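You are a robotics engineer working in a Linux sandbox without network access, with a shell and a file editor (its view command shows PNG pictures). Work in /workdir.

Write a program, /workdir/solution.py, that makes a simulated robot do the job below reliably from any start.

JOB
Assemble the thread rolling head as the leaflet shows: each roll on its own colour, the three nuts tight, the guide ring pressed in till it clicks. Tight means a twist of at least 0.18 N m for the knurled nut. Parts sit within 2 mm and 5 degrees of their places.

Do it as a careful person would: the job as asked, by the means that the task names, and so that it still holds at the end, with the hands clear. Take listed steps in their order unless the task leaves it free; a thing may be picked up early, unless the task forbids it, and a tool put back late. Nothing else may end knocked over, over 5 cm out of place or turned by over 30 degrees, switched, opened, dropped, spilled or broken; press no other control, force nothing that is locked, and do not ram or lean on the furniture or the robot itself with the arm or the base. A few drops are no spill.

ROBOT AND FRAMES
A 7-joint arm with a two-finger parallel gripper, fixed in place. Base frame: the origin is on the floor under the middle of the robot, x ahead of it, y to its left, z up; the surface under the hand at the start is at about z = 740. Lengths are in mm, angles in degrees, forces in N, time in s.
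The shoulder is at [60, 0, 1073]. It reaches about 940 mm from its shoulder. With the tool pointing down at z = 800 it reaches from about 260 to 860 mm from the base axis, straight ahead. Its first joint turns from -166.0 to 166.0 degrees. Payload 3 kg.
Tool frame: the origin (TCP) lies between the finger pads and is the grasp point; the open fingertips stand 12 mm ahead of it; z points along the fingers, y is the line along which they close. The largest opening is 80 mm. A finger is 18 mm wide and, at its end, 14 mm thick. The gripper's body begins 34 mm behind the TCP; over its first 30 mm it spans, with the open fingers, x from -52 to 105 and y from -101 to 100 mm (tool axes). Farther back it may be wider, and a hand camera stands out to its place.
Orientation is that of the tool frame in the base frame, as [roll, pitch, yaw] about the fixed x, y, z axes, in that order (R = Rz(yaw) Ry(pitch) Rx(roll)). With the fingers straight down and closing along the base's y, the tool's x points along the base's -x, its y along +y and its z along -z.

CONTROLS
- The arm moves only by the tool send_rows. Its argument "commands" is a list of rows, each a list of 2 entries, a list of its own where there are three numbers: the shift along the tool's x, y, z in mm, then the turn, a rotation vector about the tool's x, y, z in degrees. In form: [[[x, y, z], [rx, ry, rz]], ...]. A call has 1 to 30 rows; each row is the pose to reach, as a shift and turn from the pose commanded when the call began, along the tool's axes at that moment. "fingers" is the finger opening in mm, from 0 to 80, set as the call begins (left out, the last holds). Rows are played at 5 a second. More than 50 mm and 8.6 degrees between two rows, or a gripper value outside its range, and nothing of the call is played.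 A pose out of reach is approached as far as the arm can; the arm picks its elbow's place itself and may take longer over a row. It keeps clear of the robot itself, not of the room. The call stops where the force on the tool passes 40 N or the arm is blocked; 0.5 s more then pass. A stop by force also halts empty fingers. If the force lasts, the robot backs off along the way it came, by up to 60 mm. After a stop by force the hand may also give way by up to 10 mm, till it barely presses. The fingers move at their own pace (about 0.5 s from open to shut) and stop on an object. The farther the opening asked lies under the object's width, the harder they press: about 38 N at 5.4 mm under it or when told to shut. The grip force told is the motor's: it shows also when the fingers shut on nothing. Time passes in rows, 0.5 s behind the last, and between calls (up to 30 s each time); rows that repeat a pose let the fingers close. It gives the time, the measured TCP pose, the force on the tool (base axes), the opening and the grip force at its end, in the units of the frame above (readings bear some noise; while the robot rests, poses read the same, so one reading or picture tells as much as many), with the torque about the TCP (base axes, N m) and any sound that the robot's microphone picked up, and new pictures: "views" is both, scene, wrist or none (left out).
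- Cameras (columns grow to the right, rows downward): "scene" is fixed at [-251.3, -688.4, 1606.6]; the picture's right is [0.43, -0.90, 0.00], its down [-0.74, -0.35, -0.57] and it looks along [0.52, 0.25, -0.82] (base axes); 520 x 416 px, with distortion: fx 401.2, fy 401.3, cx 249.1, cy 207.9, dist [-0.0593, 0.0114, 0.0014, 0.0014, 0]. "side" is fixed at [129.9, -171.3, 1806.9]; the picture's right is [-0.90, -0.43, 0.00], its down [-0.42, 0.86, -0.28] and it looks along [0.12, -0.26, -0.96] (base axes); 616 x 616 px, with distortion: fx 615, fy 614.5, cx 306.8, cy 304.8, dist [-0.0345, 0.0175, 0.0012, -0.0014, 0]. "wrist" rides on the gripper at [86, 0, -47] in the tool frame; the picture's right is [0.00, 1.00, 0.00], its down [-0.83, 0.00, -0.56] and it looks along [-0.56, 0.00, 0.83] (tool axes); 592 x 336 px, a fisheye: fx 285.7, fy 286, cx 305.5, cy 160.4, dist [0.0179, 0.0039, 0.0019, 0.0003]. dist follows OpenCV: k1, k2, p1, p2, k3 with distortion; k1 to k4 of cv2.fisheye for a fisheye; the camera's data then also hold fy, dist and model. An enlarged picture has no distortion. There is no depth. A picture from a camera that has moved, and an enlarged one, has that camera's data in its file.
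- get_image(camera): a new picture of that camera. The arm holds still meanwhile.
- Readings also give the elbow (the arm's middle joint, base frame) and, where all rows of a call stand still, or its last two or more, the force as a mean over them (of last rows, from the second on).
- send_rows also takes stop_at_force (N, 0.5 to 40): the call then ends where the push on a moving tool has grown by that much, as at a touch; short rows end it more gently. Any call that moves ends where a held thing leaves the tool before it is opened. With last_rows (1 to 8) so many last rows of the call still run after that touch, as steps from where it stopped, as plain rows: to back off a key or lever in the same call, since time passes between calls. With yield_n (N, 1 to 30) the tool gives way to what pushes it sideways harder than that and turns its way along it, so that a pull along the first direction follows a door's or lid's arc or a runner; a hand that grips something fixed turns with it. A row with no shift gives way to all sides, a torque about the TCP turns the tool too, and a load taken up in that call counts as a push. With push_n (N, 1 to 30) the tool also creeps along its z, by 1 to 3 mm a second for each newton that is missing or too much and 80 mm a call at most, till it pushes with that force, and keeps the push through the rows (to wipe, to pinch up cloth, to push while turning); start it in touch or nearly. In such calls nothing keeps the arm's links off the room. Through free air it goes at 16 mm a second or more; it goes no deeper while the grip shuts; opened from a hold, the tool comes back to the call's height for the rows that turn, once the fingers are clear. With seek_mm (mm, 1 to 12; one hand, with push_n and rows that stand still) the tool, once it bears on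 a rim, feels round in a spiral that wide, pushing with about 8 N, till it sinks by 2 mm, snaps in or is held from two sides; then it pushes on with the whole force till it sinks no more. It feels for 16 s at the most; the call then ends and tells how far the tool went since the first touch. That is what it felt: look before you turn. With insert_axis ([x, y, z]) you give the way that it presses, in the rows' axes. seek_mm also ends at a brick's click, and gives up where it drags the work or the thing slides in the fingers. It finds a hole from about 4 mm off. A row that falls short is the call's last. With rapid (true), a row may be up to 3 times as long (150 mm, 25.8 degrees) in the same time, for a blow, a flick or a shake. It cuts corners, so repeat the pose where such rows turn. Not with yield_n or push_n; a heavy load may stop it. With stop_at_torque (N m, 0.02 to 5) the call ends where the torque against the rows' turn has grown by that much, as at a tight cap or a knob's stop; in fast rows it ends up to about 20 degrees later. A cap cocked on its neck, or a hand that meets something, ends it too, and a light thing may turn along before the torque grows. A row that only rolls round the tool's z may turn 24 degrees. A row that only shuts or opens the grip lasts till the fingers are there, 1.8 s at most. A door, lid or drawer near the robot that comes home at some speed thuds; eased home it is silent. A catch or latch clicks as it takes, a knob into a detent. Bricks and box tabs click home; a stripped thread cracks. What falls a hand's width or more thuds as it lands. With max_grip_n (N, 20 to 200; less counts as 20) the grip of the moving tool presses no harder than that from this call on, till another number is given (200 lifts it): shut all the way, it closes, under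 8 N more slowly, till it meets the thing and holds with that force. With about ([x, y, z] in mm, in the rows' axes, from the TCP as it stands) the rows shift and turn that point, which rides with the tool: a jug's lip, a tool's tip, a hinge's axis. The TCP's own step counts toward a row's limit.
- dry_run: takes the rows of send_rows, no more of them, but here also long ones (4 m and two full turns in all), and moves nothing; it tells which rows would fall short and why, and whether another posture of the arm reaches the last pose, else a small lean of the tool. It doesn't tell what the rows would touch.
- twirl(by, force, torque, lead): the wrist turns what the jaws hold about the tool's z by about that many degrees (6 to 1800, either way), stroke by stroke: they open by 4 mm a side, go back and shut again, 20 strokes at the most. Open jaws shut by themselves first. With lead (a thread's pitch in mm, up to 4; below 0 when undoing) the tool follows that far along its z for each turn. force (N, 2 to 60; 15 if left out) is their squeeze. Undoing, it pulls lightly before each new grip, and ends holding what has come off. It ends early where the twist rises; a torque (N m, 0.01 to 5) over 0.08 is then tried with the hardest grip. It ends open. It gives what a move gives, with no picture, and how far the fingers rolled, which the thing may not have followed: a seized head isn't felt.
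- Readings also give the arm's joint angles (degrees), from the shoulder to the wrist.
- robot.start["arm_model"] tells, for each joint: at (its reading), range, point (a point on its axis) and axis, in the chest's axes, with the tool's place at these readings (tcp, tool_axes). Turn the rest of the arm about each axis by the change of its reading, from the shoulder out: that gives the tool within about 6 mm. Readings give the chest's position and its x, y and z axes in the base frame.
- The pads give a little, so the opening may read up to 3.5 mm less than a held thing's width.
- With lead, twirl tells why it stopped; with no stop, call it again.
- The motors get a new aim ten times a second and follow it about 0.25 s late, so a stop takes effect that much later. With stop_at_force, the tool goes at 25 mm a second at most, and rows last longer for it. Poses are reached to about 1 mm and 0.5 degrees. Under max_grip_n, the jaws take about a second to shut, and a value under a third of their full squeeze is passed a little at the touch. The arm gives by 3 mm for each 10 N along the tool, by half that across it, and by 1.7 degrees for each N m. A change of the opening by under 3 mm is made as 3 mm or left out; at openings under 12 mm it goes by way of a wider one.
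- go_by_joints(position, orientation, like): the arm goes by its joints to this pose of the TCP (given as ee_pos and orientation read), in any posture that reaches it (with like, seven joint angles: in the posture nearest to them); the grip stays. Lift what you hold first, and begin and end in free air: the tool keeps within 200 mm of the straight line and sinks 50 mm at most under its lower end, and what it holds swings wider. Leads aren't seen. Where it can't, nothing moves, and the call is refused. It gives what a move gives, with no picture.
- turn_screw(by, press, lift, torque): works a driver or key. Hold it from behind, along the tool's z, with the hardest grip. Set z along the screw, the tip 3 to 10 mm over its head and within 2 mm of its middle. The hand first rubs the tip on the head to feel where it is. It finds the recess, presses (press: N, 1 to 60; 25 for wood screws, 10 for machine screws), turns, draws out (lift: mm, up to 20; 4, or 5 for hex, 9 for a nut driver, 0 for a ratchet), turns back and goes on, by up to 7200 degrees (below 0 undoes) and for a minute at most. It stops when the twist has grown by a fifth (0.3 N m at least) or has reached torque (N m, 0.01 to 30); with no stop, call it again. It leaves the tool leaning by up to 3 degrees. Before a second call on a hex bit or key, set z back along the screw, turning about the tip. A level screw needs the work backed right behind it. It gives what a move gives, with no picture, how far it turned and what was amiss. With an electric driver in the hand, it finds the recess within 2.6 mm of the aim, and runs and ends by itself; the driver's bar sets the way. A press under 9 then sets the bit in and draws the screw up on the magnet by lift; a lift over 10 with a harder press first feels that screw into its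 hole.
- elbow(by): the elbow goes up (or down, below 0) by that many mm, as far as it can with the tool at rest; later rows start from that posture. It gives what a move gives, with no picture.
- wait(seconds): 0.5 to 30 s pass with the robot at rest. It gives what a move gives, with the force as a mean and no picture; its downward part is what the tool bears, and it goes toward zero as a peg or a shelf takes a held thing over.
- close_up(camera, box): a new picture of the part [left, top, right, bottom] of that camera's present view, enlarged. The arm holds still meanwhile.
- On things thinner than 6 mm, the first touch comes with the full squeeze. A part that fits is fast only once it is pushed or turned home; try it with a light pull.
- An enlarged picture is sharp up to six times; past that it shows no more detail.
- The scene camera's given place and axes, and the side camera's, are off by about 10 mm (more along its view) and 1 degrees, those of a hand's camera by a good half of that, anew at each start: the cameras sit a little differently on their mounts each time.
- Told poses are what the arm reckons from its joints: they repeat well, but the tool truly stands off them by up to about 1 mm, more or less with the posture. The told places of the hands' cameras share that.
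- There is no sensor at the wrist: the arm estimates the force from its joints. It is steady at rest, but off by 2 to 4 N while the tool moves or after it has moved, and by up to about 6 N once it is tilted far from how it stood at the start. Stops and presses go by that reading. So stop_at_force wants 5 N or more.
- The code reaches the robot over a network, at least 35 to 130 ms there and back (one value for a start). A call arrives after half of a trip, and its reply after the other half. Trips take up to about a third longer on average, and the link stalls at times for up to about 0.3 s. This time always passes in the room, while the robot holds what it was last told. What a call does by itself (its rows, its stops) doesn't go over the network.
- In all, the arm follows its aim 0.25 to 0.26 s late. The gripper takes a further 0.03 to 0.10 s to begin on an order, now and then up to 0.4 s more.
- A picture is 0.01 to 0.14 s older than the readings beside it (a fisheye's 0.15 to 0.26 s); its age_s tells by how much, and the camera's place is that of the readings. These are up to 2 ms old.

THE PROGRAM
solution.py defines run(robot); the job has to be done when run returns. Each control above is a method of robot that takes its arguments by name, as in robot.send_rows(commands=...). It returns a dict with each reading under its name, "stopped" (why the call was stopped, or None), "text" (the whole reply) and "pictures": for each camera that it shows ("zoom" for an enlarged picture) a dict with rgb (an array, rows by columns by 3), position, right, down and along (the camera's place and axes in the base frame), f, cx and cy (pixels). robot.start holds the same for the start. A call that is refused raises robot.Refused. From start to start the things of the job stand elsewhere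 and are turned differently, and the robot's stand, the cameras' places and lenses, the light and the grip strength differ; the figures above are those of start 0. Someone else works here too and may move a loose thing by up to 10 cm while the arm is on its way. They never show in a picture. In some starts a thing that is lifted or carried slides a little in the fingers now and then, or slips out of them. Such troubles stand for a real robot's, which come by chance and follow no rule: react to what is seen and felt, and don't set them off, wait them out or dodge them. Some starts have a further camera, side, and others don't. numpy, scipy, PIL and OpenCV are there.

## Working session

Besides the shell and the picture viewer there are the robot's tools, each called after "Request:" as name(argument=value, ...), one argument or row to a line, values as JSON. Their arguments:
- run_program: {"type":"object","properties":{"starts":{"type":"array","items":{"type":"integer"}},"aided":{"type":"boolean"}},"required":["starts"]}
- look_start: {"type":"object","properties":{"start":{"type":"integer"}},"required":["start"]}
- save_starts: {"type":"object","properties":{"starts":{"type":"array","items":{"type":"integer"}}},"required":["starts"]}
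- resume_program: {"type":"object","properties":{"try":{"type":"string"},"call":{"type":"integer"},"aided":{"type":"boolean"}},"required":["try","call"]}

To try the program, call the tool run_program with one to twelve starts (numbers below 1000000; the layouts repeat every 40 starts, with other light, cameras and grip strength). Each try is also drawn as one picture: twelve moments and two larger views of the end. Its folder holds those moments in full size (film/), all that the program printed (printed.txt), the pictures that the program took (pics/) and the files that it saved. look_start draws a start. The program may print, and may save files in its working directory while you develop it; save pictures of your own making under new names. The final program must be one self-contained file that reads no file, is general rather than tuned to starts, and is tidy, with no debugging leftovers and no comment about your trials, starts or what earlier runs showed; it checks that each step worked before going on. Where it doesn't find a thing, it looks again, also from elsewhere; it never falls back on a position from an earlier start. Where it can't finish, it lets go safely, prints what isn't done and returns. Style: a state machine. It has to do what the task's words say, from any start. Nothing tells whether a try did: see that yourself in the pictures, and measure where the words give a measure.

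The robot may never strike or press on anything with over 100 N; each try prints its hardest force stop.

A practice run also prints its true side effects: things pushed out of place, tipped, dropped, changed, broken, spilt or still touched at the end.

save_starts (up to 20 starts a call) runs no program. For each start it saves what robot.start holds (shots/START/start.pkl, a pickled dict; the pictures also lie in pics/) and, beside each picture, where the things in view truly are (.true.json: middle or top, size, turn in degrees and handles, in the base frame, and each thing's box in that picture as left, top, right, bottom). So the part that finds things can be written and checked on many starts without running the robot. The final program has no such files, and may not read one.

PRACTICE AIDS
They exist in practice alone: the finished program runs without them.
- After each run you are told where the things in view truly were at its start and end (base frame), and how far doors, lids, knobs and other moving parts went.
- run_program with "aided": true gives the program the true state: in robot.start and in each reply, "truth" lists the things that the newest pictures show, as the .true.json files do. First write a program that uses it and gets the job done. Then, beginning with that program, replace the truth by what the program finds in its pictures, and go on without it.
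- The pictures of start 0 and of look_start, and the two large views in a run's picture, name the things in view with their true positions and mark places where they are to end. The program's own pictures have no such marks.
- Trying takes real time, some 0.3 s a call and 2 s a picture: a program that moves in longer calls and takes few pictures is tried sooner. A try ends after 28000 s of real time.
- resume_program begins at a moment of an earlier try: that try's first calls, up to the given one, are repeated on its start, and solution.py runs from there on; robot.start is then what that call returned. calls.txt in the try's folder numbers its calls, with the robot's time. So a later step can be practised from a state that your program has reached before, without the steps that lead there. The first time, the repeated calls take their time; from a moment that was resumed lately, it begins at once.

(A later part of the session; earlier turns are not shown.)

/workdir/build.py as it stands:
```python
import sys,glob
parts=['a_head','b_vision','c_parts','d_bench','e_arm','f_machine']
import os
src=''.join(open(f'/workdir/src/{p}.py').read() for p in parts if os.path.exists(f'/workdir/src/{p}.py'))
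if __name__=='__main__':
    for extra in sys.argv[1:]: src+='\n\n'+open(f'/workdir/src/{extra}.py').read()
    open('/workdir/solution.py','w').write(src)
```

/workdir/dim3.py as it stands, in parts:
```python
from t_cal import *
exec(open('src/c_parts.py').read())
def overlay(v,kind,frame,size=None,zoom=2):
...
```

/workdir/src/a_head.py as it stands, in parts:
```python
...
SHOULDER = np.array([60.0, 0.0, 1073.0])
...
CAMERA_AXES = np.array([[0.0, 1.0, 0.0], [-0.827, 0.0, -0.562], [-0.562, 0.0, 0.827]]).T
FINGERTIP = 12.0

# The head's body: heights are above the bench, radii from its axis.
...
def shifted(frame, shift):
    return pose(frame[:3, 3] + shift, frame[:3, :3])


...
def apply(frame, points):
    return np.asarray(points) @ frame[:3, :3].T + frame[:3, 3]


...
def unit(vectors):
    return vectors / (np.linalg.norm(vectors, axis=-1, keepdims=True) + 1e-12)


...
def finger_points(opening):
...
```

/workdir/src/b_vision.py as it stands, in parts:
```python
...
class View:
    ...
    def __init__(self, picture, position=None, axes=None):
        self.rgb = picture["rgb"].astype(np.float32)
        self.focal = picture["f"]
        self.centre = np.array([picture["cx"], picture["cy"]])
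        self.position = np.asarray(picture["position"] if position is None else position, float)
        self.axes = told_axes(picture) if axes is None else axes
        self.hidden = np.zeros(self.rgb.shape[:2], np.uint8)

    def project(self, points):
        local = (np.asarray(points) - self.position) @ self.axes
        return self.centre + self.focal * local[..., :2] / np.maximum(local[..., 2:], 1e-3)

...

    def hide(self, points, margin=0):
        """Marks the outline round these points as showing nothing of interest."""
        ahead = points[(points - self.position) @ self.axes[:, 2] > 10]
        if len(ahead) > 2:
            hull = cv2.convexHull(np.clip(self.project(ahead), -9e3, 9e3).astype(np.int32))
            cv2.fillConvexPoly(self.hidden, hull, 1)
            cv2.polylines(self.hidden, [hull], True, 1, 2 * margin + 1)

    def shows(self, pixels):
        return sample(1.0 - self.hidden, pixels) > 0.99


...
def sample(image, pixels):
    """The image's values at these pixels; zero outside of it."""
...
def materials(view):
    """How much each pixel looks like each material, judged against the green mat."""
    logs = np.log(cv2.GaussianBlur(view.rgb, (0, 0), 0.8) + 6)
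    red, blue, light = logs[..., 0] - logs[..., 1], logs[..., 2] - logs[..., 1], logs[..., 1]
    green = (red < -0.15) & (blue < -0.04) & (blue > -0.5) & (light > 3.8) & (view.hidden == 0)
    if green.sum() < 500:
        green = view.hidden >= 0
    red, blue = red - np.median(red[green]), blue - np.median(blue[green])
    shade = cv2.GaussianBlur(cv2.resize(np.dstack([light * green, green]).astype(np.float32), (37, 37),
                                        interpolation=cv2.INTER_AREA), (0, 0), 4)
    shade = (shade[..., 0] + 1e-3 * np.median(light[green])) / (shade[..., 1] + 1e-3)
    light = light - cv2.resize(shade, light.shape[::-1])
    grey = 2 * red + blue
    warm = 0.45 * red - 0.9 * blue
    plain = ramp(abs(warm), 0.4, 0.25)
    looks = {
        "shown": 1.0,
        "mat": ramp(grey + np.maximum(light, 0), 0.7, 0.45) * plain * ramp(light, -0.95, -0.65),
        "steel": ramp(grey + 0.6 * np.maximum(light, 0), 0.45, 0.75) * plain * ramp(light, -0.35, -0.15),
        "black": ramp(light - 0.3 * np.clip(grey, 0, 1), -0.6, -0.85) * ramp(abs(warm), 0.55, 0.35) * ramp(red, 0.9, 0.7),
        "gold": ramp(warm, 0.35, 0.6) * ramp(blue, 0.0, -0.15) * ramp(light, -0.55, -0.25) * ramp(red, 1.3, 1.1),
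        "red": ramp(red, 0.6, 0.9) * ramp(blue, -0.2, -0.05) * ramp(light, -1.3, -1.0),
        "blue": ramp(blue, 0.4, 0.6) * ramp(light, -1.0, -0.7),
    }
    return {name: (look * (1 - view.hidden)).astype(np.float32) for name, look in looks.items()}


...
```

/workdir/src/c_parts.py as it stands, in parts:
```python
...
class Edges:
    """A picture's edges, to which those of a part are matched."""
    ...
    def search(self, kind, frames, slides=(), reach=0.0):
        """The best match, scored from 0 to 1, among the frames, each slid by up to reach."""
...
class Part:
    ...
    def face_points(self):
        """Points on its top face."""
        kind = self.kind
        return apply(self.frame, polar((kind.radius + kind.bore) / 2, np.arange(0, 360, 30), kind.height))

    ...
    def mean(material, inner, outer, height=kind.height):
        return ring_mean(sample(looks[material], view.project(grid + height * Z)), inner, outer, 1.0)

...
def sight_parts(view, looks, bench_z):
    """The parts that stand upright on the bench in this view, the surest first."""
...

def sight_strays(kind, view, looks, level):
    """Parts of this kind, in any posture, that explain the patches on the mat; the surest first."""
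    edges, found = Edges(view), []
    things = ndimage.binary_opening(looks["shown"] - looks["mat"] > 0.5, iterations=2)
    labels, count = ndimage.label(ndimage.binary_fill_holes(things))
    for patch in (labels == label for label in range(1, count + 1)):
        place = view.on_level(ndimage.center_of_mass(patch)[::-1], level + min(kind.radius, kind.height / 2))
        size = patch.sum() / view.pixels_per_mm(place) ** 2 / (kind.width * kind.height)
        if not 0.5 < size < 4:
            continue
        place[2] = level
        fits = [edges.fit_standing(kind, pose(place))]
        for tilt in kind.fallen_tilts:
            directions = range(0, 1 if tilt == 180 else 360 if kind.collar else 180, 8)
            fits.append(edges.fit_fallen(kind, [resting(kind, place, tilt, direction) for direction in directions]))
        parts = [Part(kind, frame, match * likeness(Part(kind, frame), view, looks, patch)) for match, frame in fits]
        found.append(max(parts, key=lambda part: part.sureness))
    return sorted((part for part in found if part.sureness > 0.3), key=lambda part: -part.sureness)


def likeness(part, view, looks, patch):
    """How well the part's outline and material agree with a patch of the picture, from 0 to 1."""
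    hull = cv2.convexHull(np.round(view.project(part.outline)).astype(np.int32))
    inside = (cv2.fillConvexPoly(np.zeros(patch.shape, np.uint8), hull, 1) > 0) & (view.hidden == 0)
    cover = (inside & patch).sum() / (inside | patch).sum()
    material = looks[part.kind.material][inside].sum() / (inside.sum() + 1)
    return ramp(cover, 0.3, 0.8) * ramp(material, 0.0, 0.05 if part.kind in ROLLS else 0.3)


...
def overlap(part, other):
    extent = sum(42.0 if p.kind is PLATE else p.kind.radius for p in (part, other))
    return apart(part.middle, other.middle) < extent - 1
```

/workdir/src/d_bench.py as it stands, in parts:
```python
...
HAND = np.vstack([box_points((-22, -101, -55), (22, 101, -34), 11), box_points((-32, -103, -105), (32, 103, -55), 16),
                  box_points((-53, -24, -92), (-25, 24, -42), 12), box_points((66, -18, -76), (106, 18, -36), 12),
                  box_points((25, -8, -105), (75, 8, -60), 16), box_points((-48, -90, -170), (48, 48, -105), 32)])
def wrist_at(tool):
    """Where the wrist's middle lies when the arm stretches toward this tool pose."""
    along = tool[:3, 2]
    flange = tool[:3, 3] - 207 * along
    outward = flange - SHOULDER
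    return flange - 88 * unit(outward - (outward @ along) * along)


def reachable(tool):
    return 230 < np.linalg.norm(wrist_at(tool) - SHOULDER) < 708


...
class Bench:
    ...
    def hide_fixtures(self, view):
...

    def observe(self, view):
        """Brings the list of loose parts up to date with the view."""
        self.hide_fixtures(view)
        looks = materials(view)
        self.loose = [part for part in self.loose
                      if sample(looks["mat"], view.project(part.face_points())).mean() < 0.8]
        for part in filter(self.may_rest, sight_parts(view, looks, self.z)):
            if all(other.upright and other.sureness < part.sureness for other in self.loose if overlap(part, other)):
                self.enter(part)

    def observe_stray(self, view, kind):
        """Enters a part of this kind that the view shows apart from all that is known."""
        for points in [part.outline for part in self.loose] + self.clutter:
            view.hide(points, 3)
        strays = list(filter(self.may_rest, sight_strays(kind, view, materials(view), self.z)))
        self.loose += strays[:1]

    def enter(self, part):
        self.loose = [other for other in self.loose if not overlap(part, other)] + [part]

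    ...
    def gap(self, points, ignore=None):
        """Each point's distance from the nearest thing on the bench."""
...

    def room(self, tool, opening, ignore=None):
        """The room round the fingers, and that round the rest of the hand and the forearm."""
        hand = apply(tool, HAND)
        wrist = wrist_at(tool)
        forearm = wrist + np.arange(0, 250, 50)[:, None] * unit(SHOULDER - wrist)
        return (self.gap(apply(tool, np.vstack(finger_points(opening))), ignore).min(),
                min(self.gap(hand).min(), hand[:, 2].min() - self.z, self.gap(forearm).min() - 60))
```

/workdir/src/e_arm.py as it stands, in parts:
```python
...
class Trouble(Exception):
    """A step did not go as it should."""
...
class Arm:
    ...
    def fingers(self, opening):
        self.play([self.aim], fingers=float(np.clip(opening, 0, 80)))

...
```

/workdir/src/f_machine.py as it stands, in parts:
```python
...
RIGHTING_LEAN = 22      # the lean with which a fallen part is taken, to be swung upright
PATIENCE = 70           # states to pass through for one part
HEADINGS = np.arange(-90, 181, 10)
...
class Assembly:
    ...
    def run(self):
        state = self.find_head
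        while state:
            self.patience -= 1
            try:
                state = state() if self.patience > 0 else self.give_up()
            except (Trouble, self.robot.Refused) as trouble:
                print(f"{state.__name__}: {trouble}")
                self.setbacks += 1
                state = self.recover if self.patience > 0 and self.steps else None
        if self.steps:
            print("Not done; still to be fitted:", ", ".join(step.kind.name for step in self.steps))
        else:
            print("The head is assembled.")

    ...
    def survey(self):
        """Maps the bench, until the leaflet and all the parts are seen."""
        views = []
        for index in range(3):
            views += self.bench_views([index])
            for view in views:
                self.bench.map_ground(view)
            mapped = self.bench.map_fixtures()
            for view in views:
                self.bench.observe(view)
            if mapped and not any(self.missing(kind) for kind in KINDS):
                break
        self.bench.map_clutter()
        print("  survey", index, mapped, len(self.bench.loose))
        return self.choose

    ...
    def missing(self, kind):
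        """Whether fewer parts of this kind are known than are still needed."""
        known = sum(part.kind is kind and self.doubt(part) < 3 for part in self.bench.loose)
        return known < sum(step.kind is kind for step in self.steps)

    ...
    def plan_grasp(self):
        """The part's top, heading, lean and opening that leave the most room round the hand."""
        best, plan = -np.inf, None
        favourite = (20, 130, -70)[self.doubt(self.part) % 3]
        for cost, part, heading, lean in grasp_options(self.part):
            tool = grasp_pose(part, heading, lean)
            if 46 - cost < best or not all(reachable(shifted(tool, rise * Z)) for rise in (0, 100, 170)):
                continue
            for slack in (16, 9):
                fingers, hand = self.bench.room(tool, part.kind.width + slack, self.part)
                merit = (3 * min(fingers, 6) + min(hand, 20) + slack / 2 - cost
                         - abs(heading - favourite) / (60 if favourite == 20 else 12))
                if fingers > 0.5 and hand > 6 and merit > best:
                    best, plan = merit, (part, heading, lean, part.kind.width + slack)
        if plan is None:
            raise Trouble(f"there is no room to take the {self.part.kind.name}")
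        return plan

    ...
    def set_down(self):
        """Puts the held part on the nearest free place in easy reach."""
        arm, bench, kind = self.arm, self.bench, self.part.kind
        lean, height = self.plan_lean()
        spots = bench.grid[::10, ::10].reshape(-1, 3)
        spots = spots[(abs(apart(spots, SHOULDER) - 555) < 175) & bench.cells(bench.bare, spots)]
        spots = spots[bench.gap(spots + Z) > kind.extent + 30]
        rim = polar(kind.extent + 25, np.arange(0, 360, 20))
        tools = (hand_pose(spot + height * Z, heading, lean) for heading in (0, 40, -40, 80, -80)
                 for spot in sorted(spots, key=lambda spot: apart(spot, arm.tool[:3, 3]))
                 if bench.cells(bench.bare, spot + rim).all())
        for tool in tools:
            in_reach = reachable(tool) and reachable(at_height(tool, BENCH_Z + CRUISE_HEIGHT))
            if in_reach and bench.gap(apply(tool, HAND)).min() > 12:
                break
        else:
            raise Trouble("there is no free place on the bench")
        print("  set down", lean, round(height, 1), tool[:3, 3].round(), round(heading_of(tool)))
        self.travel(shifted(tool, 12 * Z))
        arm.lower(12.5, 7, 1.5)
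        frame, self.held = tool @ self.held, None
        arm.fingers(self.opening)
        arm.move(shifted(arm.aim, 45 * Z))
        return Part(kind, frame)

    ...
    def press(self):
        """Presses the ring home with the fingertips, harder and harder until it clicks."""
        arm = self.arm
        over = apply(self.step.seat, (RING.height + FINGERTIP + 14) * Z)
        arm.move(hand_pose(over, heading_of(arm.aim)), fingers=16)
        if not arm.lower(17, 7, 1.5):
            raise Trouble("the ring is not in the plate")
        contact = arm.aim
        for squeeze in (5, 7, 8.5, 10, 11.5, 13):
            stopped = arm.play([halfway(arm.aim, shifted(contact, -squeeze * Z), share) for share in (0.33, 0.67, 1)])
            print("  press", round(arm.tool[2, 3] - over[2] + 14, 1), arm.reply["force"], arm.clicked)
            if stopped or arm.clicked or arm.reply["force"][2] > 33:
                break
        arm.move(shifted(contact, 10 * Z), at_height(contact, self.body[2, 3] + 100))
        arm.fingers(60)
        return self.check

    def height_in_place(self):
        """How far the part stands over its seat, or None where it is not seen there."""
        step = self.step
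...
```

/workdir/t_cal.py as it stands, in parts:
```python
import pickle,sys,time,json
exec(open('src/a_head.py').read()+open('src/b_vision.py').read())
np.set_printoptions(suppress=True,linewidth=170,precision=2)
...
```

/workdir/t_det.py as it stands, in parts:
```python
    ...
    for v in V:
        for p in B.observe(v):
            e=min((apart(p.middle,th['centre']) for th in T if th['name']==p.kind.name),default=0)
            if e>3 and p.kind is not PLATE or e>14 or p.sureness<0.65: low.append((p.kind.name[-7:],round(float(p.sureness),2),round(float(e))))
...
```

```bash
cd /workdir && python3 - <<'E'
p='src/b_vision.py'; s=open(p).read()
old=s[s.index('    def hide('):s.index('    def shows')]
new='''    def mask(self, points, margin=0):
        """The pixels within the outline round these points."""
        mask = np.zeros(self.hidden.shape, np.uint8)
        ahead = points[(points - self.position) @ self.axes[:, 2] > 10]
        if len(ahead) > 2:
            hull = cv2.convexHull(np.clip(self.project(ahead), -9e3, 9e3).astype(np.int32))
            cv2.fillConvexPoly(mask, hull, 1)
            cv2.polylines(mask, [hull], True, 1, 2 * margin + 1)
        return mask > 0

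    def hide(self, points, margin=0):
        """Marks the outline round these points as showing nothing of interest."""
        self.hidden |= self.mask(points, margin)

'''
s=s.replace(old,new)
s=s.replace("self.hidden = np.zeros(self.rgb.shape[:2], np.uint8)","self.hidden = np.zeros(self.rgb.shape[:2], bool)")
s=s.replace("sample(1.0 - self.hidden, pixels)","sample(~self.hidden, pixels)")
s=s.replace("& (view.hidden == 0)","& ~view.hidden").replace("green = view.hidden >= 0","green = np.ones_like(green)")
s=s.replace("(look * (1 - view.hidden))","(look * ~view.hidden)")
open(p,'w').write(s)

p='src/c_parts.py'; s=open(p).read()
s=s.replace('''def sight_strays(kind, view, looks, level):
    """Parts of this kind, in any posture, that explain the patches on the mat; the surest first."""
    edges, found = Edges(view), []
    things = ndimage.binary_opening(looks["shown"] - looks["mat"] > 0.5, iterations=2)
''','''def sight_strays(kind, view, looks, level, known):
    """Parts of this kind, in any posture, that explain the unknown patches on the mat; the surest first."""
    edges, found = Edges(view), []
    things = ndimage.binary_opening((looks["shown"] - looks["mat"] > 0.5) & ~known, iterations=2)
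''')
s=s.replace('''    hull = cv2.convexHull(np.round(view.project(part.outline)).astype(np.int32))
    inside = (cv2.fillConvexPoly(np.zeros(patch.shape, np.uint8), hull, 1) > 0) & (view.hidden == 0)
''','''    inside = view.mask(part.outline) & ~view.hidden
''')
open(p,'w').write(s)

p='src/d_bench.py'; s=open(p).read()
old=s[s.index('    def observe(self'):s.index('    def enter')]
new='''    def observe(self, view, lost=None):
        """Brings the list of loose parts up to date with the view; a lost kind is sought in any posture."""
        self.hide_fixtures(view)
        looks = materials(view)
        self.loose = [part for part in self.loose
                      if sample(looks["mat"], view.project(part.face_points())).mean() < 0.8]
        if lost:
            known = np.any([view.hidden] + [view.mask(points, 3) for points in
                                            self.clutter + [part.outline for part in self.loose]], 0)
            self.loose += list(filter(self.may_rest, sight_strays(lost, view, looks, self.z, known)))[:1]
        for part in filter(self.may_rest, sight_parts(view, looks, self.z)):
            if all(other.upright and other.sureness < part.sureness for other in self.loose if overlap(part, other)):
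                self.enter(part)

'''
s=s.replace(old,new)
old=s[s.index('    def room('):]
new='''    def room(self, tool, opening, ignore=None):
        """The room round the fingers, and that round the rest of the hand and the forearm."""
        wrist = wrist_at(tool)
        arm = np.vstack([apply(tool, -FLANGE * Z), wrist + np.arange(0, 250, 50)[:, None] * unit(SHOULDER - wrist)])
        return (self.gap(apply(tool, np.vstack(finger_points(opening))), ignore).min(),
                min(self.gap(apply(tool, HAND)).min(), self.gap(arm).min() - 60))


'''
s=s.replace(old,new).replace("tool[:3, 3] - 207 * along","tool[:3, 3] - FLANGE * along")
open(p,'w').write(s)
p='src/a_head.py'; s=open(p).read()
s=s.replace("FINGERTIP = 12.0\n","FINGERTIP = 12.0        # ahead of the grasp point\nFLANGE = 207.0          # behind it\n")
open(p,'w').write(s)

p='src/f_machine.py'; s=open(p).read()
s=s.replace('''            self.bench.observe(view)
            if self.missing(kind):
                self.bench.observe_stray(view, kind)
''','''            self.bench.observe(view, kind)
''')
s=s.replace('''            if 46 - cost < best or not all(reachable(shifted(tool, rise * Z)) for rise in (0, 100, 170)):
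                continue
''','''            if (46 - cost < best or apply(tool, HAND)[:, 2].min() < self.bench.z + 6
                    or not all(reachable(shifted(tool, rise * Z)) for rise in (0, 100, 170))):
                continue
''')
s=s.replace("if in_reach and bench.gap(apply(tool, HAND)).min() > 12:","if in_reach and min(bench.room(tool, self.opening)) > 12:")
s=s.replace('''                self.setbacks += 1
''','''                self.setbacks += 1
                self.patience -= 4
''')
s=s.replace("PATIENCE = 70           # states to pass through for one part","PATIENCE = 100          # states to pass through for one part; a setback counts as several")
s=s.replace('''        arm.fingers(60)
        return self.check
''','''        arm.fingers(60)
        if not arm.clicked:
            raise Trouble("the ring does not click")
        return self.check
''')
open(p,'w').write(s)
s=open('t_det.py').read()
s=s.replace("        for p in B.observe(v):","        B.observe(v)\n        for p in B.loose:")
open('t_det.py','w').write(s)
E
python3 build.py z_dev && python3 t_det.py
```

```text
2 0.2 1.9 17 True 210 [('ze bush', 0.65, 0), (' sleeve', 0.64, 1), ('ze bush', 0.62, 1), ('spindle', 0.6, 0), ('spindle', 0.55, 1), ('ze bush', 0.65, 0), (' sleeve', 0.64, 1), ('spindle', 0.6, 0), ('ze bush', 0.63, 1), ('spindle', 0.62, 1), ('spindle', 0.58, 2), ('ze bush', 0.55, 1), ('ze bush', 0.41, 80), ('ze bush', 0.65, 0)]
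   missing []
4 0.2 1.9 17 True 210 [('spindle', 0.64, 1), ('spindle', 0.62, 0), ('ze bush', 0.6, 1), ('ze bush', 0.56, 0), ('ze bush', 0.53, 0), ('spindle', 0.64, 1), ('spindle', 0.62, 0), ('ze bush', 0.6, 1), ('ze bush', 0.56, 0), ('ze bush', 0.53, 0), (' sleeve', 0.49, 0), ('spindle', 0.64, 1), ('spindle', 0.62, 0), ('ze bush', 0.6, 1)]
   missing []
5 0.2 1.9 17 True 210 [('ze bush', 0.59, 1), ('spindle', 0.56, 1), ('spindle', 0.54, 0), ('ad roll', 0.48, 0), ('spindle', 0.48, 1), ('ze bush', 0.59, 1), ('spindle', 0.56, 1), ('ze bush', 0.56, 1), (' sleeve', 0.55, 1), ('spindle', 0.51, 0), ('ze bush', 0.59, 1), ('spindle', 0.56, 1), ('ze bush', 0.56, 1), (' sleeve', 0.55, 1)]
   missing []
11 0.2 1.9 17 True 210 [('ze bush', 0.63, 1), ('ze bush', 0.63, 1), ('ze bush', 0.61, 1), ('spindle', 0.55, 1), ('spindle', 0.55, 1), ('spindle', 0.51, 2), ('ze bush', 0.63, 1), ('ze bush', 0.61, 1), ('spindle', 0.55, 1), ('ze bush', 0.64, 2), (' sleeve', 0.63, 2), ('spindle', 0.6, 2), ('ze bush', 0.63, 1), ('ze bush', 0.61, 1)]
   missing []
14 0.2 1.7 17 True 212 [('spindle', 0.63, 1), ('ze bush', 0.6, 1), ('ze bush', 0.59, 0), ('spindle', 0.59, 1), ('spindle', 0.45, 1), ('spindle', 0.63, 1), ('ze bush', 0.6, 1), ('ze bush', 0.59, 0), ('spindle', 0.59, 1), ('spindle', 0.45, 1), ('ad roll', 0.63, 1), (' sleeve', 0.54, 1), ('ze bush', 0.47, 1), ('de ring', 0.44, 0)]
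   missing []
17 0.2 1.8 17 True 212 [('ze bush', 0.65, 1), ('spindle', 0.57, 2), ('spindle', 0.56, 1), ('ze bush', 0.65, 1), ('spindle', 0.57, 2), ('spindle', 0.56, 1), ('ad roll', 0.62, 1), ('spindle', 0.59, 1), (' sleeve', 0.49, 1), ('ze bush', 0.65, 1), ('spindle', 0.57, 2), ('spindle', 0.56, 1), ('spindle', 0.59, 1), (' sleeve', 0.61, 1)]
   missing []
```

Request:
run_program(
  starts=[0,1,3,4,5,6],
  aided=true,
)

```text
start 0: the program ran to its end; ended at 1019 s after 538 calls; force stops 0; side effects: none; picture: runs/013_start0/film.png
truly, at the start (base frame, mm): roll spindle middle [525.0, -423.0, 763.0], turned 14.0 degrees; bronze bush middle [395.0, -532.0, 753.0], turned 31.0 degrees; red thread roll middle [182.0, -311.0, 753.0], turned 100.0 degrees; spacer sleeve middle [153.0, -491.0, 753.0], turned 92.0 degrees; roll spindle middle [560.0, -116.0, 763.0], turned -8.0 degrees; bronze bush middle [327.0, -564.0, 753.0], turned 53.0 degrees; yellow thread roll middle [380.0, -182.0, 753.0], turned 165.0 degrees; spacer sleeve middle [-30.0, -533.0, 753.0], turned 85.0 degrees; roll spindle middle [419.0, -493.0, 763.0], turned 48.0 degrees; bronze bush middle [496.0, -230.0, 753.0], turned 173.0 degrees; blue thread roll middle [279.0, -262.0, 753.0], turned -169.0 degrees; spacer sleeve middle [201.0, -588.0, 753.0], turned -144.0 degrees; head plate middle [122.0, -676.0, 748.0], turned 62.0 degrees; knurled nut middle [139.0, -542.0, 748.0], turned 119.0 degrees; knurled nut middle [-81.0, -567.0, 748.0], turned 178.0 degrees; knurled nut middle [199.0, -748.0, 748.0], turned 99.0 degrees
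truly, at the end (base frame, mm): roll spindle middle [246.0, -484.0, 820.0], turned -11.0 degrees; bronze bush middle [246.0, -484.0, 823.0], turned 58.0 degrees; red thread roll middle [232.0, -430.0, 823.0], turned 64.0 degrees; spacer sleeve middle [205.0, -466.0, 823.0], turned 27.0 degrees; roll spindle middle [286.0, -444.0, 820.0], turned -58.0 degrees; bronze bush middle [231.0, -429.0, 823.0], turned -173.0 degrees; yellow thread roll middle [287.0, -445.0, 823.0], turned 165.0 degrees; spacer sleeve middle [269.0, -403.0, 823.0], turned -120.0 degrees; roll spindle middle [231.0, -429.0, 820.0], turned 64.0 degrees; bronze bush middle [286.0, -444.0, 823.0], turned 134.0 degrees; blue thread roll middle [246.0, -484.0, 823.0], turned 179.0 degrees; spacer sleeve middle [291.0, -490.0, 823.0], turned 136.0 degrees; head plate middle [246.0, -454.0, 845.0], turned 105.0 degrees; knurled nut middle [204.0, -466.0, 852.0], turned 60.0 degrees; knurled nut middle [268.0, -402.0, 852.0], turned -95.0 degrees; knurled nut middle [291.0, -489.0, 852.0], turned 102.0 degrees
recover c359 t678 knurled nut
search c362 t682 knurled nut
search: no knurled nut is seen
recover c399 t748 knurled nut
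search c401 t751 knurled nut
search c426 t816 knurled nut
  ! 436 carry [-24.3, -553.9, 908.2] 0.0 stopped in row 5: the held thing left the tool; the commanded pose is now the measured one None
carry: the arm did not get there (stopped in row 5: the held thing left the tool; the commanded pose is now the measured one)
recover c436 t838 knurled nut
search c439 t841 knurled nut
  ! 526 insert [254.7, -451.9, 867.5] 34.4 stopped in row 2: it sank and bears again, or is held from two sides; the commanded pose is now the measure
  ! 534 press [255.2, -452.4, 876.4] 16.4 None snap
The head is assembled.
END steps left 0

start 1: the program ran to its end; ended at 937 s after 520 calls; force stops 0; side effects: none; picture: runs/013_start1/film.png
truly, at the start (base frame, mm): roll spindle middle [557.0, 522.0, 763.0], turned -33.0 degrees; bronze bush middle [272.0, 430.0, 753.0], turned 153.0 degrees; red thread roll middle [264.0, 511.0, 753.0], turned 117.0 degrees; spacer sleeve middle [604.0, 200.0, 753.0], turned 10.0 degrees; roll spindle middle [410.0, 738.0, 763.0], turned 42.0 degrees; bronze bush middle [224.0, 612.0, 753.0], turned 77.0 degrees; yellow thread roll middle [132.0, 591.0, 753.0], turned -23.0 degrees; spacer sleeve middle [489.0, 134.0, 753.0], turned -167.0 degrees; roll spindle middle [188.0, 647.0, 763.0], turned -161.0 degrees; bronze bush middle [334.0, 709.0, 753.0], turned -70.0 degrees; blue thread roll middle [195.0, 405.0, 753.0], turned -89.0 degrees; spacer sleeve middle [597.0, 305.0, 753.0], turned -40.0 degrees; head plate middle [340.0, 236.0, 748.0], turned 79.0 degrees; knurled nut middle [656.0, 54.0, 748.0], turned 94.0 degrees; knurled nut middle [690.0, 159.0, 748.0], turned -152.0 degrees; knurled nut middle [627.0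, 360.0, 748.0], turned -110.0 degrees
truly, at the end (base frame, mm): roll spindle middle [429.0, 373.0, 820.0], turned -63.0 degrees; bronze bush middle [429.0, 373.0, 823.0], turned 148.0 degrees; red thread roll middle [430.0, 373.0, 823.0], turned 112.0 degrees; spacer sleeve middle [490.0, 433.0, 823.0], turned 15.0 degrees; roll spindle middle [485.0, 387.0, 819.0], turned 2.0 degrees; bronze bush middle [485.0, 387.0, 823.0], turned 32.0 degrees; yellow thread roll middle [444.0, 428.0, 823.0], turned 10.0 degrees; spacer sleeve middle [403.0, 410.0, 823.0], turned -37.0 degrees; roll spindle middle [444.0, 428.0, 820.0], turned 169.0 degrees; bronze bush middle [444.0, 428.0, 823.0], turned -153.0 degrees; blue thread roll middle [485.0, 387.0, 823.0], turned -134.0 degrees; spacer sleeve middle [466.0, 346.0, 823.0], turned 56.0 degrees; head plate middle [444.0, 398.0, 845.0], turned 75.0 degrees; knurled nut middle [489.0, 433.0, 852.0], turned 104.0 degrees; knurled nut middle [466.0, 346.0, 852.0], turned -145.0 degrees; knurled nut middle [402.0, 409.0, 852.0], turned 135.0 degrees
search c114 t197 bronze bush
  ! 170 carry [315.9, 524.9, 935.0] 0.0 stopped in row 13: the held thing left the tool; the commanded pose is now the measured one thud
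carry: the arm did not get there (stopped in row 13: the held thing left the tool; the commanded pose is now the measured one)
recover c170 t306 yellow thread roll
search c173 t309 yellow thread roll
  ! 248 carry [625.5, 359.3, 908.7] 0.0 stopped in row 5: the held thing left the tool; the commanded pose is now the measured one None
carry: the arm did not get there (stopped in row 5: the held thing left the tool; the commanded pose is now the measured one)
recover c248 t454 knurled nut
search c251 t457 knurled nut
search c421 t770 knurled nut
  ! 507 insert [452.3, 396.3, 869.1] 35.3 stopped in row 2: it sank and bears again, or is held from two sides; the commanded pose is now the measured
  ! 516 press [452.4, 396.0, 876.3] 16.4 None snap
The head is assembled.
END steps left 0

start 3: the program ran to its end; ended at 901 s after 482 calls; force stops 1, the hardest at 40 N; side effects: none; picture: runs/013_start3/film.png
truly, at the start (base frame, mm): roll spindle middle [283.0, 224.0, 763.0], turned 81.0 degrees; bronze bush middle [266.0, 309.0, 753.0], turned -68.0 degrees; red thread roll middle [490.0, 442.0, 753.0], turned 154.0 degrees; spacer sleeve middle [481.0, 38.0, 753.0], turned 131.0 degrees; roll spindle middle [409.0, 380.0, 763.0], turned 137.0 degrees; bronze bush middle [206.0, 433.0, 753.0], turned -55.0 degrees; yellow thread roll middle [136.0, 491.0, 753.0], turned -81.0 degrees; spacer sleeve middle [547.0, 163.0, 753.0], turned 110.0 degrees; roll spindle middle [300.0, 409.0, 763.0], turned 72.0 degrees; bronze bush middle [240.0, 405.0, 753.0], turned -142.0 degrees; blue thread roll middle [597.0, 349.0, 753.0], turned 117.0 degrees; spacer sleeve middle [574.0, 219.0, 753.0], turned 115.0 degrees; head plate middle [611.0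, 95.0, 748.0], turned -47.0 degrees; knurled nut middle [754.0, 152.0, 748.0], turned 55.0 degrees; knurled nut middle [738.0, -84.0, 748.0], turned 128.0 degrees; knurled nut middle [868.0, 118.0, 748.0], turned 106.0 degrees
truly, at the end (base frame, mm): roll spindle middle [520.0, 281.0, 819.0], turned 56.0 degrees; bronze bush middle [465.0, 266.0, 823.0], turned -30.0 degrees; red thread roll middle [465.0, 266.0, 823.0], turned -172.0 degrees; spacer sleeve middle [438.0, 304.0, 823.0], turned -89.0 degrees; roll spindle middle [465.0, 266.0, 819.0], turned -148.0 degrees; bronze bush middle [480.0, 321.0, 823.0], turned -105.0 degrees; yellow thread roll middle [479.0, 321.0, 823.0], turned -101.0 degrees; spacer sleeve middle [525.0, 327.0, 823.0], turned -135.0 degrees; roll spindle middle [480.0, 322.0, 820.0], turned 52.0 degrees; bronze bush middle [520.0, 281.0, 823.0], turned 167.0 degrees; blue thread roll middle [520.0, 280.0, 823.0], turned 72.0 degrees; spacer sleeve middle [502.0, 239.0, 823.0], turned 65.0 degrees; head plate middle [494.0, 296.0, 845.0], turned -45.0 degrees; knurled nut middle [501.0, 240.0, 852.0], turned 48.0 degrees; knurled nut middle [438.0, 303.0, 852.0], turned 123.0 degrees; knurled nut middle [525.0, 327.0, 852.0], turned 78.0 degrees
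approach: the bronze bush is not where it was
recover c71 t123 bronze bush
search c73 t126 bronze bush
  ! 225 insert [488.9, 290.5, 856.0] 44.5 stopped in row 1: the force on the tool passed its limit at 40 N (the readings are from after the stop); the
  ! 478 press [487.6, 290.2, 876.1] 15.5 None snap
The head is assembled.
END steps left 0

start 4: the program ran to its end; ended at 808 s after 452 calls; force stops 0; side effects: none; picture: runs/013_start4/film.png
truly, at the start (base frame, mm): roll spindle middle [375.0, 380.0, 763.0], turned -99.0 degrees; bronze bush middle [260.0, 416.0, 753.0], turned 176.0 degrees; red thread roll middle [383.0, 216.0, 753.0], turned -178.0 degrees; spacer sleeve middle [608.0, 30.0, 753.0], turned 163.0 degrees; roll spindle middle [239.0, 520.0, 763.0], turned 67.0 degrees; bronze bush middle [339.0, 520.0, 753.0], turned 58.0 degrees; yellow thread roll middle [459.0, 308.0, 753.0], turned 167.0 degrees; spacer sleeve middle [798.0, 218.0, 753.0], turned -74.0 degrees; roll spindle middle [722.0, 120.0, 763.0], turned -53.0 degrees; bronze bush middle [530.0, 374.0, 753.0], turned -69.0 degrees; blue thread roll middle [319.0, 342.0, 753.0], turned -122.0 degrees; spacer sleeve middle [798.0, 276.0, 753.0], turned -151.0 degrees; head plate middle [930.0, 153.0, 748.0], turned -114.0 degrees; knurled nut middle [591.0, 106.0, 748.0], turned -69.0 degrees; knurled nut middle [798.0, 73.0, 748.0], turned -81.0 degrees; knurled nut middle [737.0, 194.0, 748.0], turned 29.0 degrees
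truly, at the end (base frame, mm): roll spindle middle [626.0, 246.0, 820.0], turned -124.0 degrees; bronze bush middle [585.0, 286.0, 823.0], turned 142.0 degrees; red thread roll middle [571.0, 232.0, 823.0], turned -153.0 degrees; spacer sleeve middle [544.0, 268.0, 823.0], turned 122.0 degrees; roll spindle middle [585.0, 287.0, 820.0], turned 29.0 degrees; bronze bush middle [626.0, 246.0, 823.0], turned 23.0 degrees; yellow thread roll middle [585.0, 287.0, 823.0], turned -123.0 degrees; spacer sleeve middle [631.0, 291.0, 823.0], turned -63.0 degrees; roll spindle middle [571.0, 232.0, 819.0], turned -30.0 degrees; bronze bush middle [571.0, 232.0, 823.0], turned 91.0 degrees; blue thread roll middle [627.0, 246.0, 823.0], turned -151.0 degrees; spacer sleeve middle [608.0, 204.0, 823.0], turned 94.0 degrees; head plate middle [586.0, 257.0, 845.0], turned 75.0 degrees; knurled nut middle [607.0, 204.0, 852.0], turned -84.0 degrees; knurled nut middle [544.0, 268.0, 852.0], turned -95.0 degrees; knurled nut middle [631.0, 291.0, 852.0], turned -66.0 degrees
  ! 32 insert [570.1, 229.5, 835.1] 13.3 stopped in row 2: it sank and bears again, or is held from two sides; the commanded pose is now the measured 
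  ! 448 press [594.0, 253.8, 876.6] 15.8 None snap
The head is assembled.
END steps left 0

start 5: the program ran to its end; ended at 832 s after 455 calls; force stops 0; side effects: none; picture: runs/013_start5/film.png
truly, at the start (base frame, mm): roll spindle middle [377.0, 430.0, 763.0], turned 107.0 degrees; bronze bush middle [559.0, 2.0, 753.0], turned -178.0 degrees; red thread roll middle [150.0, 395.0, 753.0], turned -86.0 degrees; spacer sleeve middle [678.0, 283.0, 753.0], turned 130.0 degrees; roll spindle middle [479.0, 354.0, 763.0], turned 66.0 degrees; bronze bush middle [548.0, 413.0, 753.0], turned 13.0 degrees; yellow thread roll middle [357.0, 227.0, 753.0], turned 135.0 degrees; spacer sleeve middle [788.0, 22.0, 753.0], turned -97.0 degrees; roll spindle middle [424.0, 251.0, 763.0], turned -125.0 degrees; bronze bush middle [337.0, 572.0, 753.0], turned 86.0 degrees; blue thread roll middle [599.0, 345.0, 753.0], turned -16.0 degrees; spacer sleeve middle [720.0, -194.0, 753.0], turned 37.0 degrees; head plate middle [715.0, 164.0, 748.0], turned -136.0 degrees; knurled nut middle [652.0, 24.0, 748.0], turned 51.0 degrees; knurled nut middle [803.0, -82.0, 748.0], turned 132.0 degrees; knurled nut middle [662.0, -109.0, 748.0], turned 8.0 degrees
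truly, at the end (base frame, mm): roll spindle middle [550.0, 251.0, 819.0], turned 83.0 degrees; bronze bush middle [591.0, 211.0, 823.0], turned -152.0 degrees; red thread roll middle [536.0, 196.0, 823.0], turned -176.0 degrees; spacer sleeve middle [572.0, 170.0, 823.0], turned 30.0 degrees; roll spindle middle [591.0, 211.0, 820.0], turned 124.0 degrees; bronze bush middle [535.0, 196.0, 823.0], turned -62.0 degrees; yellow thread roll middle [550.0, 252.0, 823.0], turned 168.0 degrees; spacer sleeve middle [595.0, 257.0, 823.0], turned -73.0 degrees; roll spindle middle [535.0, 196.0, 819.0], turned -105.0 degrees; bronze bush middle [550.0, 251.0, 823.0], turned 46.0 degrees; blue thread roll middle [591.0, 211.0, 823.0], turned 177.0 degrees; spacer sleeve middle [508.0, 233.0, 823.0], turned 18.0 degrees; head plate middle [560.0, 211.0, 845.0], turned -165.0 degrees; knurled nut middle [572.0, 169.0, 852.0], turned 58.0 degrees; knurled nut middle [508.0, 233.0, 852.0], turned 132.0 degrees; knurled nut middle [595.0, 256.0, 852.0], turned 13.0 degrees
  ! 43 insert [588.2, 208.2, 835.4] 13.3 stopped in row 2: it sank and bears again, or is held from two sides; the commanded pose is now the measured 
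  ! 56 insert [549.0, 249.6, 834.9] 13.3 stopped in row 2: it sank and bears again, or is held from two sides; the commanded pose is now the measured 
  ! 443 insert [557.7, 218.7, 867.6] 35.0 stopped in row 2: it sank and bears again, or is held from two sides; the commanded pose is now the measured
  ! 451 press [558.3, 219.9, 876.2] 16.1 None snap
The head is assembled.
END steps left 0

start 6: the program ran to its end; ended at 842 s after 456 calls; force stops 0; side effects: none; picture: runs/013_start6/film.png
truly, at the start (base frame, mm): roll spindle middle [453.0, -68.0, 763.0], turned -137.0 degrees; bronze bush middle [538.0, 193.0, 753.0], turned -102.0 degrees; red thread roll middle [301.0, -164.0, 753.0], turned 5.0 degrees; spacer sleeve middle [413.0, -421.0, 753.0], turned -79.0 degrees; roll spindle middle [477.0, 118.0, 763.0], turned -123.0 degrees; bronze bush middle [624.0, -26.0, 753.0], turned 0.0 degrees; yellow thread roll middle [308.0, -53.0, 753.0], turned 6.0 degrees; spacer sleeve middle [318.0, -498.0, 753.0], turned 149.0 degrees; roll spindle middle [539.0, -61.0, 763.0], turned 3.0 degrees; bronze bush middle [364.0, -92.0, 753.0], turned -140.0 degrees; blue thread roll middle [630.0, -230.0, 753.0], turned 75.0 degrees; spacer sleeve middle [642.0, -523.0, 753.0], turned 128.0 degrees; head plate middle [593.0, -414.0, 748.0], turned -99.0 degrees; knurled nut middle [401.0, -359.0, 748.0], turned -37.0 degrees; knurled nut middle [727.0, -522.0, 748.0], turned -68.0 degrees; knurled nut middle [493.0, -330.0, 748.0], turned 109.0 degrees
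truly, at the end (base frame, mm): roll spindle middle [467.0, -190.0, 820.0], turned -72.0 degrees; bronze bush middle [516.0, -162.0, 823.0], turned -147.0 degrees; red thread roll middle [467.0, -190.0, 823.0], turned 35.0 degrees; spacer sleeve middle [474.0, -236.0, 823.0], turned -169.0 degrees; roll spindle middle [516.0, -161.0, 819.0], turned -157.0 degrees; bronze bush middle [517.0, -219.0, 823.0], turned -6.0 degrees; yellow thread roll middle [516.0, -162.0, 823.0], turned 17.0 degrees; spacer sleeve middle [552.0, -190.0, 823.0], turned -165.0 degrees; roll spindle middle [516.0, -219.0, 819.0], turned 93.0 degrees; bronze bush middle [467.0, -190.0, 823.0], turned 134.0 degrees; blue thread roll middle [516.0, -219.0, 823.0], turned -66.0 degrees; spacer sleeve middle [474.0, -145.0, 823.0], turned 88.0 degrees; head plate middle [509.0, -190.0, 845.0], turned -90.0 degrees; knurled nut middle [552.0, -190.0, 852.0], turned -37.0 degrees; knurled nut middle [727.0, -522.0, 748.0], turned -68.0 degrees; knurled nut middle [474.0, -235.0, 852.0], turned 7.0 degrees
recover c450 t836 knurled nut
recover: the arm did not get there (out of reach)
recover c451 t837 knurled nut
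recover: the arm did not get there (out of reach)
recover c452 t838 knurled nut
recover: the arm did not get there (out of reach)
recover c453 t839 knurled nut
recover: the arm did not get there (out of reach)
recover c454 t840 knurled nut
recover: the arm did not get there (out of reach)
recover c455 t841 knurled nut
recover: the arm did not get there (out of reach)
Not done; still to be fitted: knurled nut, guide ring
END steps left 2
```

```bash
cd /workdir && cat > sh.py <<'E'
import sys,glob,re
run=sys.argv[1]; a=int(sys.argv[2]) if len(sys.argv)>2 else 0; b=int(sys.argv[3]) if len(sys.argv)>3 else 9999
c=0
for l in open(glob.glob(f'runs/{run}*/dev.txt')[0]):
    m=re.search(r'(?: c|! )(\d+) ',l)
    if m: c=int(m[1])
    if a<=c<=b: print(l.rstrip()[:170])
E
python3 sh.py 013_start6 330 | head -50; echo; python3 sh.py 013_start0 335 450
```

```text
choose c379 t708 knurled nut
approach: there is no room to take the knurled nut
recover c379 t708 knurled nut
search c381 t711 knurled nut
choose c393 t739 knurled nut
approach: there is no room to take the knurled nut
recover c393 t739 knurled nut
search c395 t741 knurled nut
choose c397 t745 knurled nut
approach: there is no room to take the knurled nut
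recover c397 t745 knurled nut
search c399 t747 knurled nut
choose c438 t822 knurled nut
approach: there is no room to take the knurled nut
recover c438 t822 knurled nut
search c440 t824 knurled nut
search: the arm did not get there (out of reach)
recover c443 t830 knurled nut
recover: the arm did not get there (out of reach)
recover c444 t830 knurled nut
recover: the arm did not get there (out of reach)
recover c445 t831 knurled nut
recover: the arm did not get there (out of reach)
recover c446 t832 knurled nut
recover: the arm did not get there (out of reach)
recover c447 t833 knurled nut
recover: the arm did not get there (out of reach)
recover c448 t834 knurled nut
recover: the arm did not get there (out of reach)
recover c449 t835 knurled nut
recover: the arm did not get there (out of reach)
recover c450 t836 knurled nut
recover: the arm did not get there (out of reach)
recover c451 t837 knurled nut
recover: the arm did not get there (out of reach)
recover c452 t838 knurled nut
recover: the arm did not get there (out of reach)
recover c453 t839 knurled nut
recover: the arm did not get there (out of reach)
recover c454 t840 knurled nut
recover: the arm did not get there (out of reach)
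recover c455 t841 knurled nut
recover: the arm did not get there (out of reach)
Not done; still to be fitted: knurled nut, guide ring
END steps left 2

choose c352 t663 knurled nut
  near 0.76 [-0.1  0.2] 20 0 0
  ! 359 carry [-78.3, -567.9, 935.8] 0.0 stopped in row 7: the held thing left the tool; the commanded pose is now the measured one thud
carry: the arm did not get there (stopped in row 7: the held thing left the tool; the commanded pose is now the measured one)
recover c359 t678 knurled nut
search c362 t682 knurled nut
search: no knurled nut is seen
recover c399 t748 knurled nut
search c401 t751 knurled nut
choose c413 t784 knurled nut
  near 0.63 [-0.5  1.6] -97.2675807754282 22 90
relay c420 t800 knurled nut
  set down -53 18.6 [ -26. -553.  757.] 0
search c426 t816 knurled nut
choose c429 t824 knurled nut
  near 0.75 [-0.   0.5] 20 0 0
  ! 436 carry [-24.3, -553.9, 908.2] 0.0 stopped in row 5: the held thing left the tool; the commanded pose is now the measured one None
carry: the arm did not get there (stopped in row 5: the held thing left the tool; the commanded pose is now the measured one)
recover c436 t838 knurled nut
search c439 t841 knurled nut
choose c441 t843 knurled nut
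  near 0.77 [ 0.6 -0.4] 20 0 0
  inhand 0.62 [-0.04  0.   -0.  ] [0. 0. 0.] w 24.7
  inhand 0.61 [ 0.07  0.01 -0.09] [ 0.  -0.1 -0. ] w 24.7
  left -0.4 [-0.1, 0.5, 1.3] short 0
  stroke 235 7.08 [0.07, 0.18, 0.17] [-0.4, 0.2, 0.9] 25.0 None
  stroke 235 6.27 [-0.21, 0.02, 0.18] [0.2, 1.2, 1.0] 24.6 None
  stroke 235 5.45 [-0.1, 0.1, 0.23] [1.3, 0.1, 0.8] 24.5 None
  stroke 139 4.97 [-0.06, 0.18, 0.28] [0.3, -0.2, 1.9] 24.5 stopped in row 7: the torque grew by the amount asked; the commanded pose is now the measu
  stroke 235 4.15 [-0.23, 0.03, 0.1] [0.8, 0.8, 1.2] 25.0 None
  stroke 235 3.34 [-0.14, -0.1, 0.16] [0.0, 0.4, 1.2] 25.0 None
  stroke 235 2.52 [-0.23, 0.07, -0.02] [-0.3, 0.8, 1.2] 24.5 None
  stroke 235 1.71 [0.03, 0.04, 0.13] [0.1, 0.3, 1.2] 24.5 None
  stroke 203 1.0 [-0.19, -0.03, 0.22] [1.0, 0.3, 0.2] 24.6 stopped in row 27: the torque grew by the amount asked; the commanded pose is now the meas
  stroke 210 0.27 [-0.11, 0.18, 0.06] [0.5, 0.7, 0.1] 24.5 stopped in row 29: the torque grew by the amount asked; the commanded pose is now the meas
  stroke 4 0.26 [-0.25, 0.06, 0.0] [0.3, 0.9, 1.1] 24.6 stopped in row 3: the torque grew by the amount asked; the commanded pose is now the measu
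  stroke 4 0.24 [-0.1, 0.1, 0.17] [0.8, 0.3, 0.7] 24.5 stopped in row 2: the torque grew by the amount asked; the commanded pose is now the measu
  check 0.66 [-0.1 -0.   0. ]
```

```bash
cd /workdir && grep -h "calibration\|survey [0-9]" runs/013*/dev.txt; grep -B4 -A6 "! 225" runs/013_start3/dev.txt | cut -c1-200; grep -h -B1 "seek left" runs/013*/dev.txt | cut -c1-120
```

```text
  calibration 5 0.77 [ 254.5 -452.6  808.8]
  survey 0 True 17
  calibration 5 0.61 [452.  395.8 809.9]
  survey 0 True 17
  calibration 5 0.67 [487.5 290.1 809.9]
  survey 0 True 17
  calibration 5 0.51 [594.2 254.2 809.6]
  survey 0 True 17
  calibration 5 0.32 [558.4 219.4 809.6]
  survey 0 True 17
  calibration 5 0.48 [ 499.6 -190.   809.8]
  survey 0 True 17
  near 0.79 [-0.7  1.2] 20 0 0
  inhand 0.69 [ 0.56  0.15 -0.  ] [-0. -0. -2.] w 37.6
  inhand 0.69 [ 0.54  0.16 -0.  ] [-0. -0. -2.] w 37.6
  left 0.0 [-0.2, -2.3, -1.2] short 0
  ! 225 insert [488.9, 290.5, 856.0] 44.5 stopped in row 1: the force on the tool passed its limit at 40 N (the readings are from after the stop); the commanded pose is now the measured one None
  check 0.66 [ 0.1 -0.2  0.3]
choose c227 t440 knurled nut
  near 0.74 [-0.6  1.2] 20 0 0
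  inhand 0.61 [-0.87  0.06 -0.  ] [0. 0. 0.] w 24.8
  inhand 0.63 [ 0.28  0.16 -0.76] [ 0.  0. -0.] w 24.8
  left -0.9 [0.7, -2.3, 1.2] short 0
  ! 197 insert [254.5, -452.4, 856.9] 37.8 stopped in row 2: it sank and bears again, or is held from two sides; the com
  seek left 0.4 [-0.8, 0.6, -0.8] stopped in row 2: it sank and bears again, or is held from two sides; the commanded po
--
  ! 526 insert [254.7, -451.9, 867.5] 34.4 stopped in row 2: it sank and bears again, or is held from two sides; the com
  seek left -0.3 [2.1, 1.5, 1.0] stopped in row 2: it sank and bears again, or is held from two sides; the commanded pos
--
  ! 507 insert [452.3, 396.3, 869.1] 35.3 stopped in row 2: it sank and bears again, or is held from two sides; the comm
  seek left -0.2 [-0.4, -1.3, 0.6] stopped in row 2: it sank and bears again, or is held from two sides; the commanded p
--
  ! 32 insert [570.1, 229.5, 835.1] 13.3 stopped in row 2: it sank and bears again, or is held from two sides; the comma
  seek left -0.1 [1.4, 1.2, 0.3] stopped in row 2: it sank and bears again, or is held from two sides; the commanded pos
--
  ! 43 insert [588.2, 208.2, 835.4] 13.3 stopped in row 2: it sank and bears again, or is held from two sides; the comma
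  seek left -0.3 [-2.4, -0.9, 1.1] stopped in row 2: it sank and bears again, or is held from two sides; the commanded p
--
  ! 56 insert [549.0, 249.6, 834.9] 13.3 stopped in row 2: it sank and bears again, or is held from two sides; the comma
  seek left 0.0 [-2.0, -1.4, 0.7] stopped in row 2: it sank and bears again, or is held from two sides; the commanded po
--
  ! 443 insert [557.7, 218.7, 867.6] 35.0 stopped in row 2: it sank and bears again, or is held from two sides; the comm
  seek left -0.8 [-0.1, 1.9, -1.6] stopped in row 2: it sank and bears again, or is held from two sides; the commanded p
--
  ! 59 insert [514.7, -161.8, 835.1] 13.4 stopped in row 2: it sank and bears again, or is held from two sides; the comm
  seek left -0.1 [0.7, -0.2, -0.4] stopped in row 2: it sank and bears again, or is held from two sides; the commanded p
```

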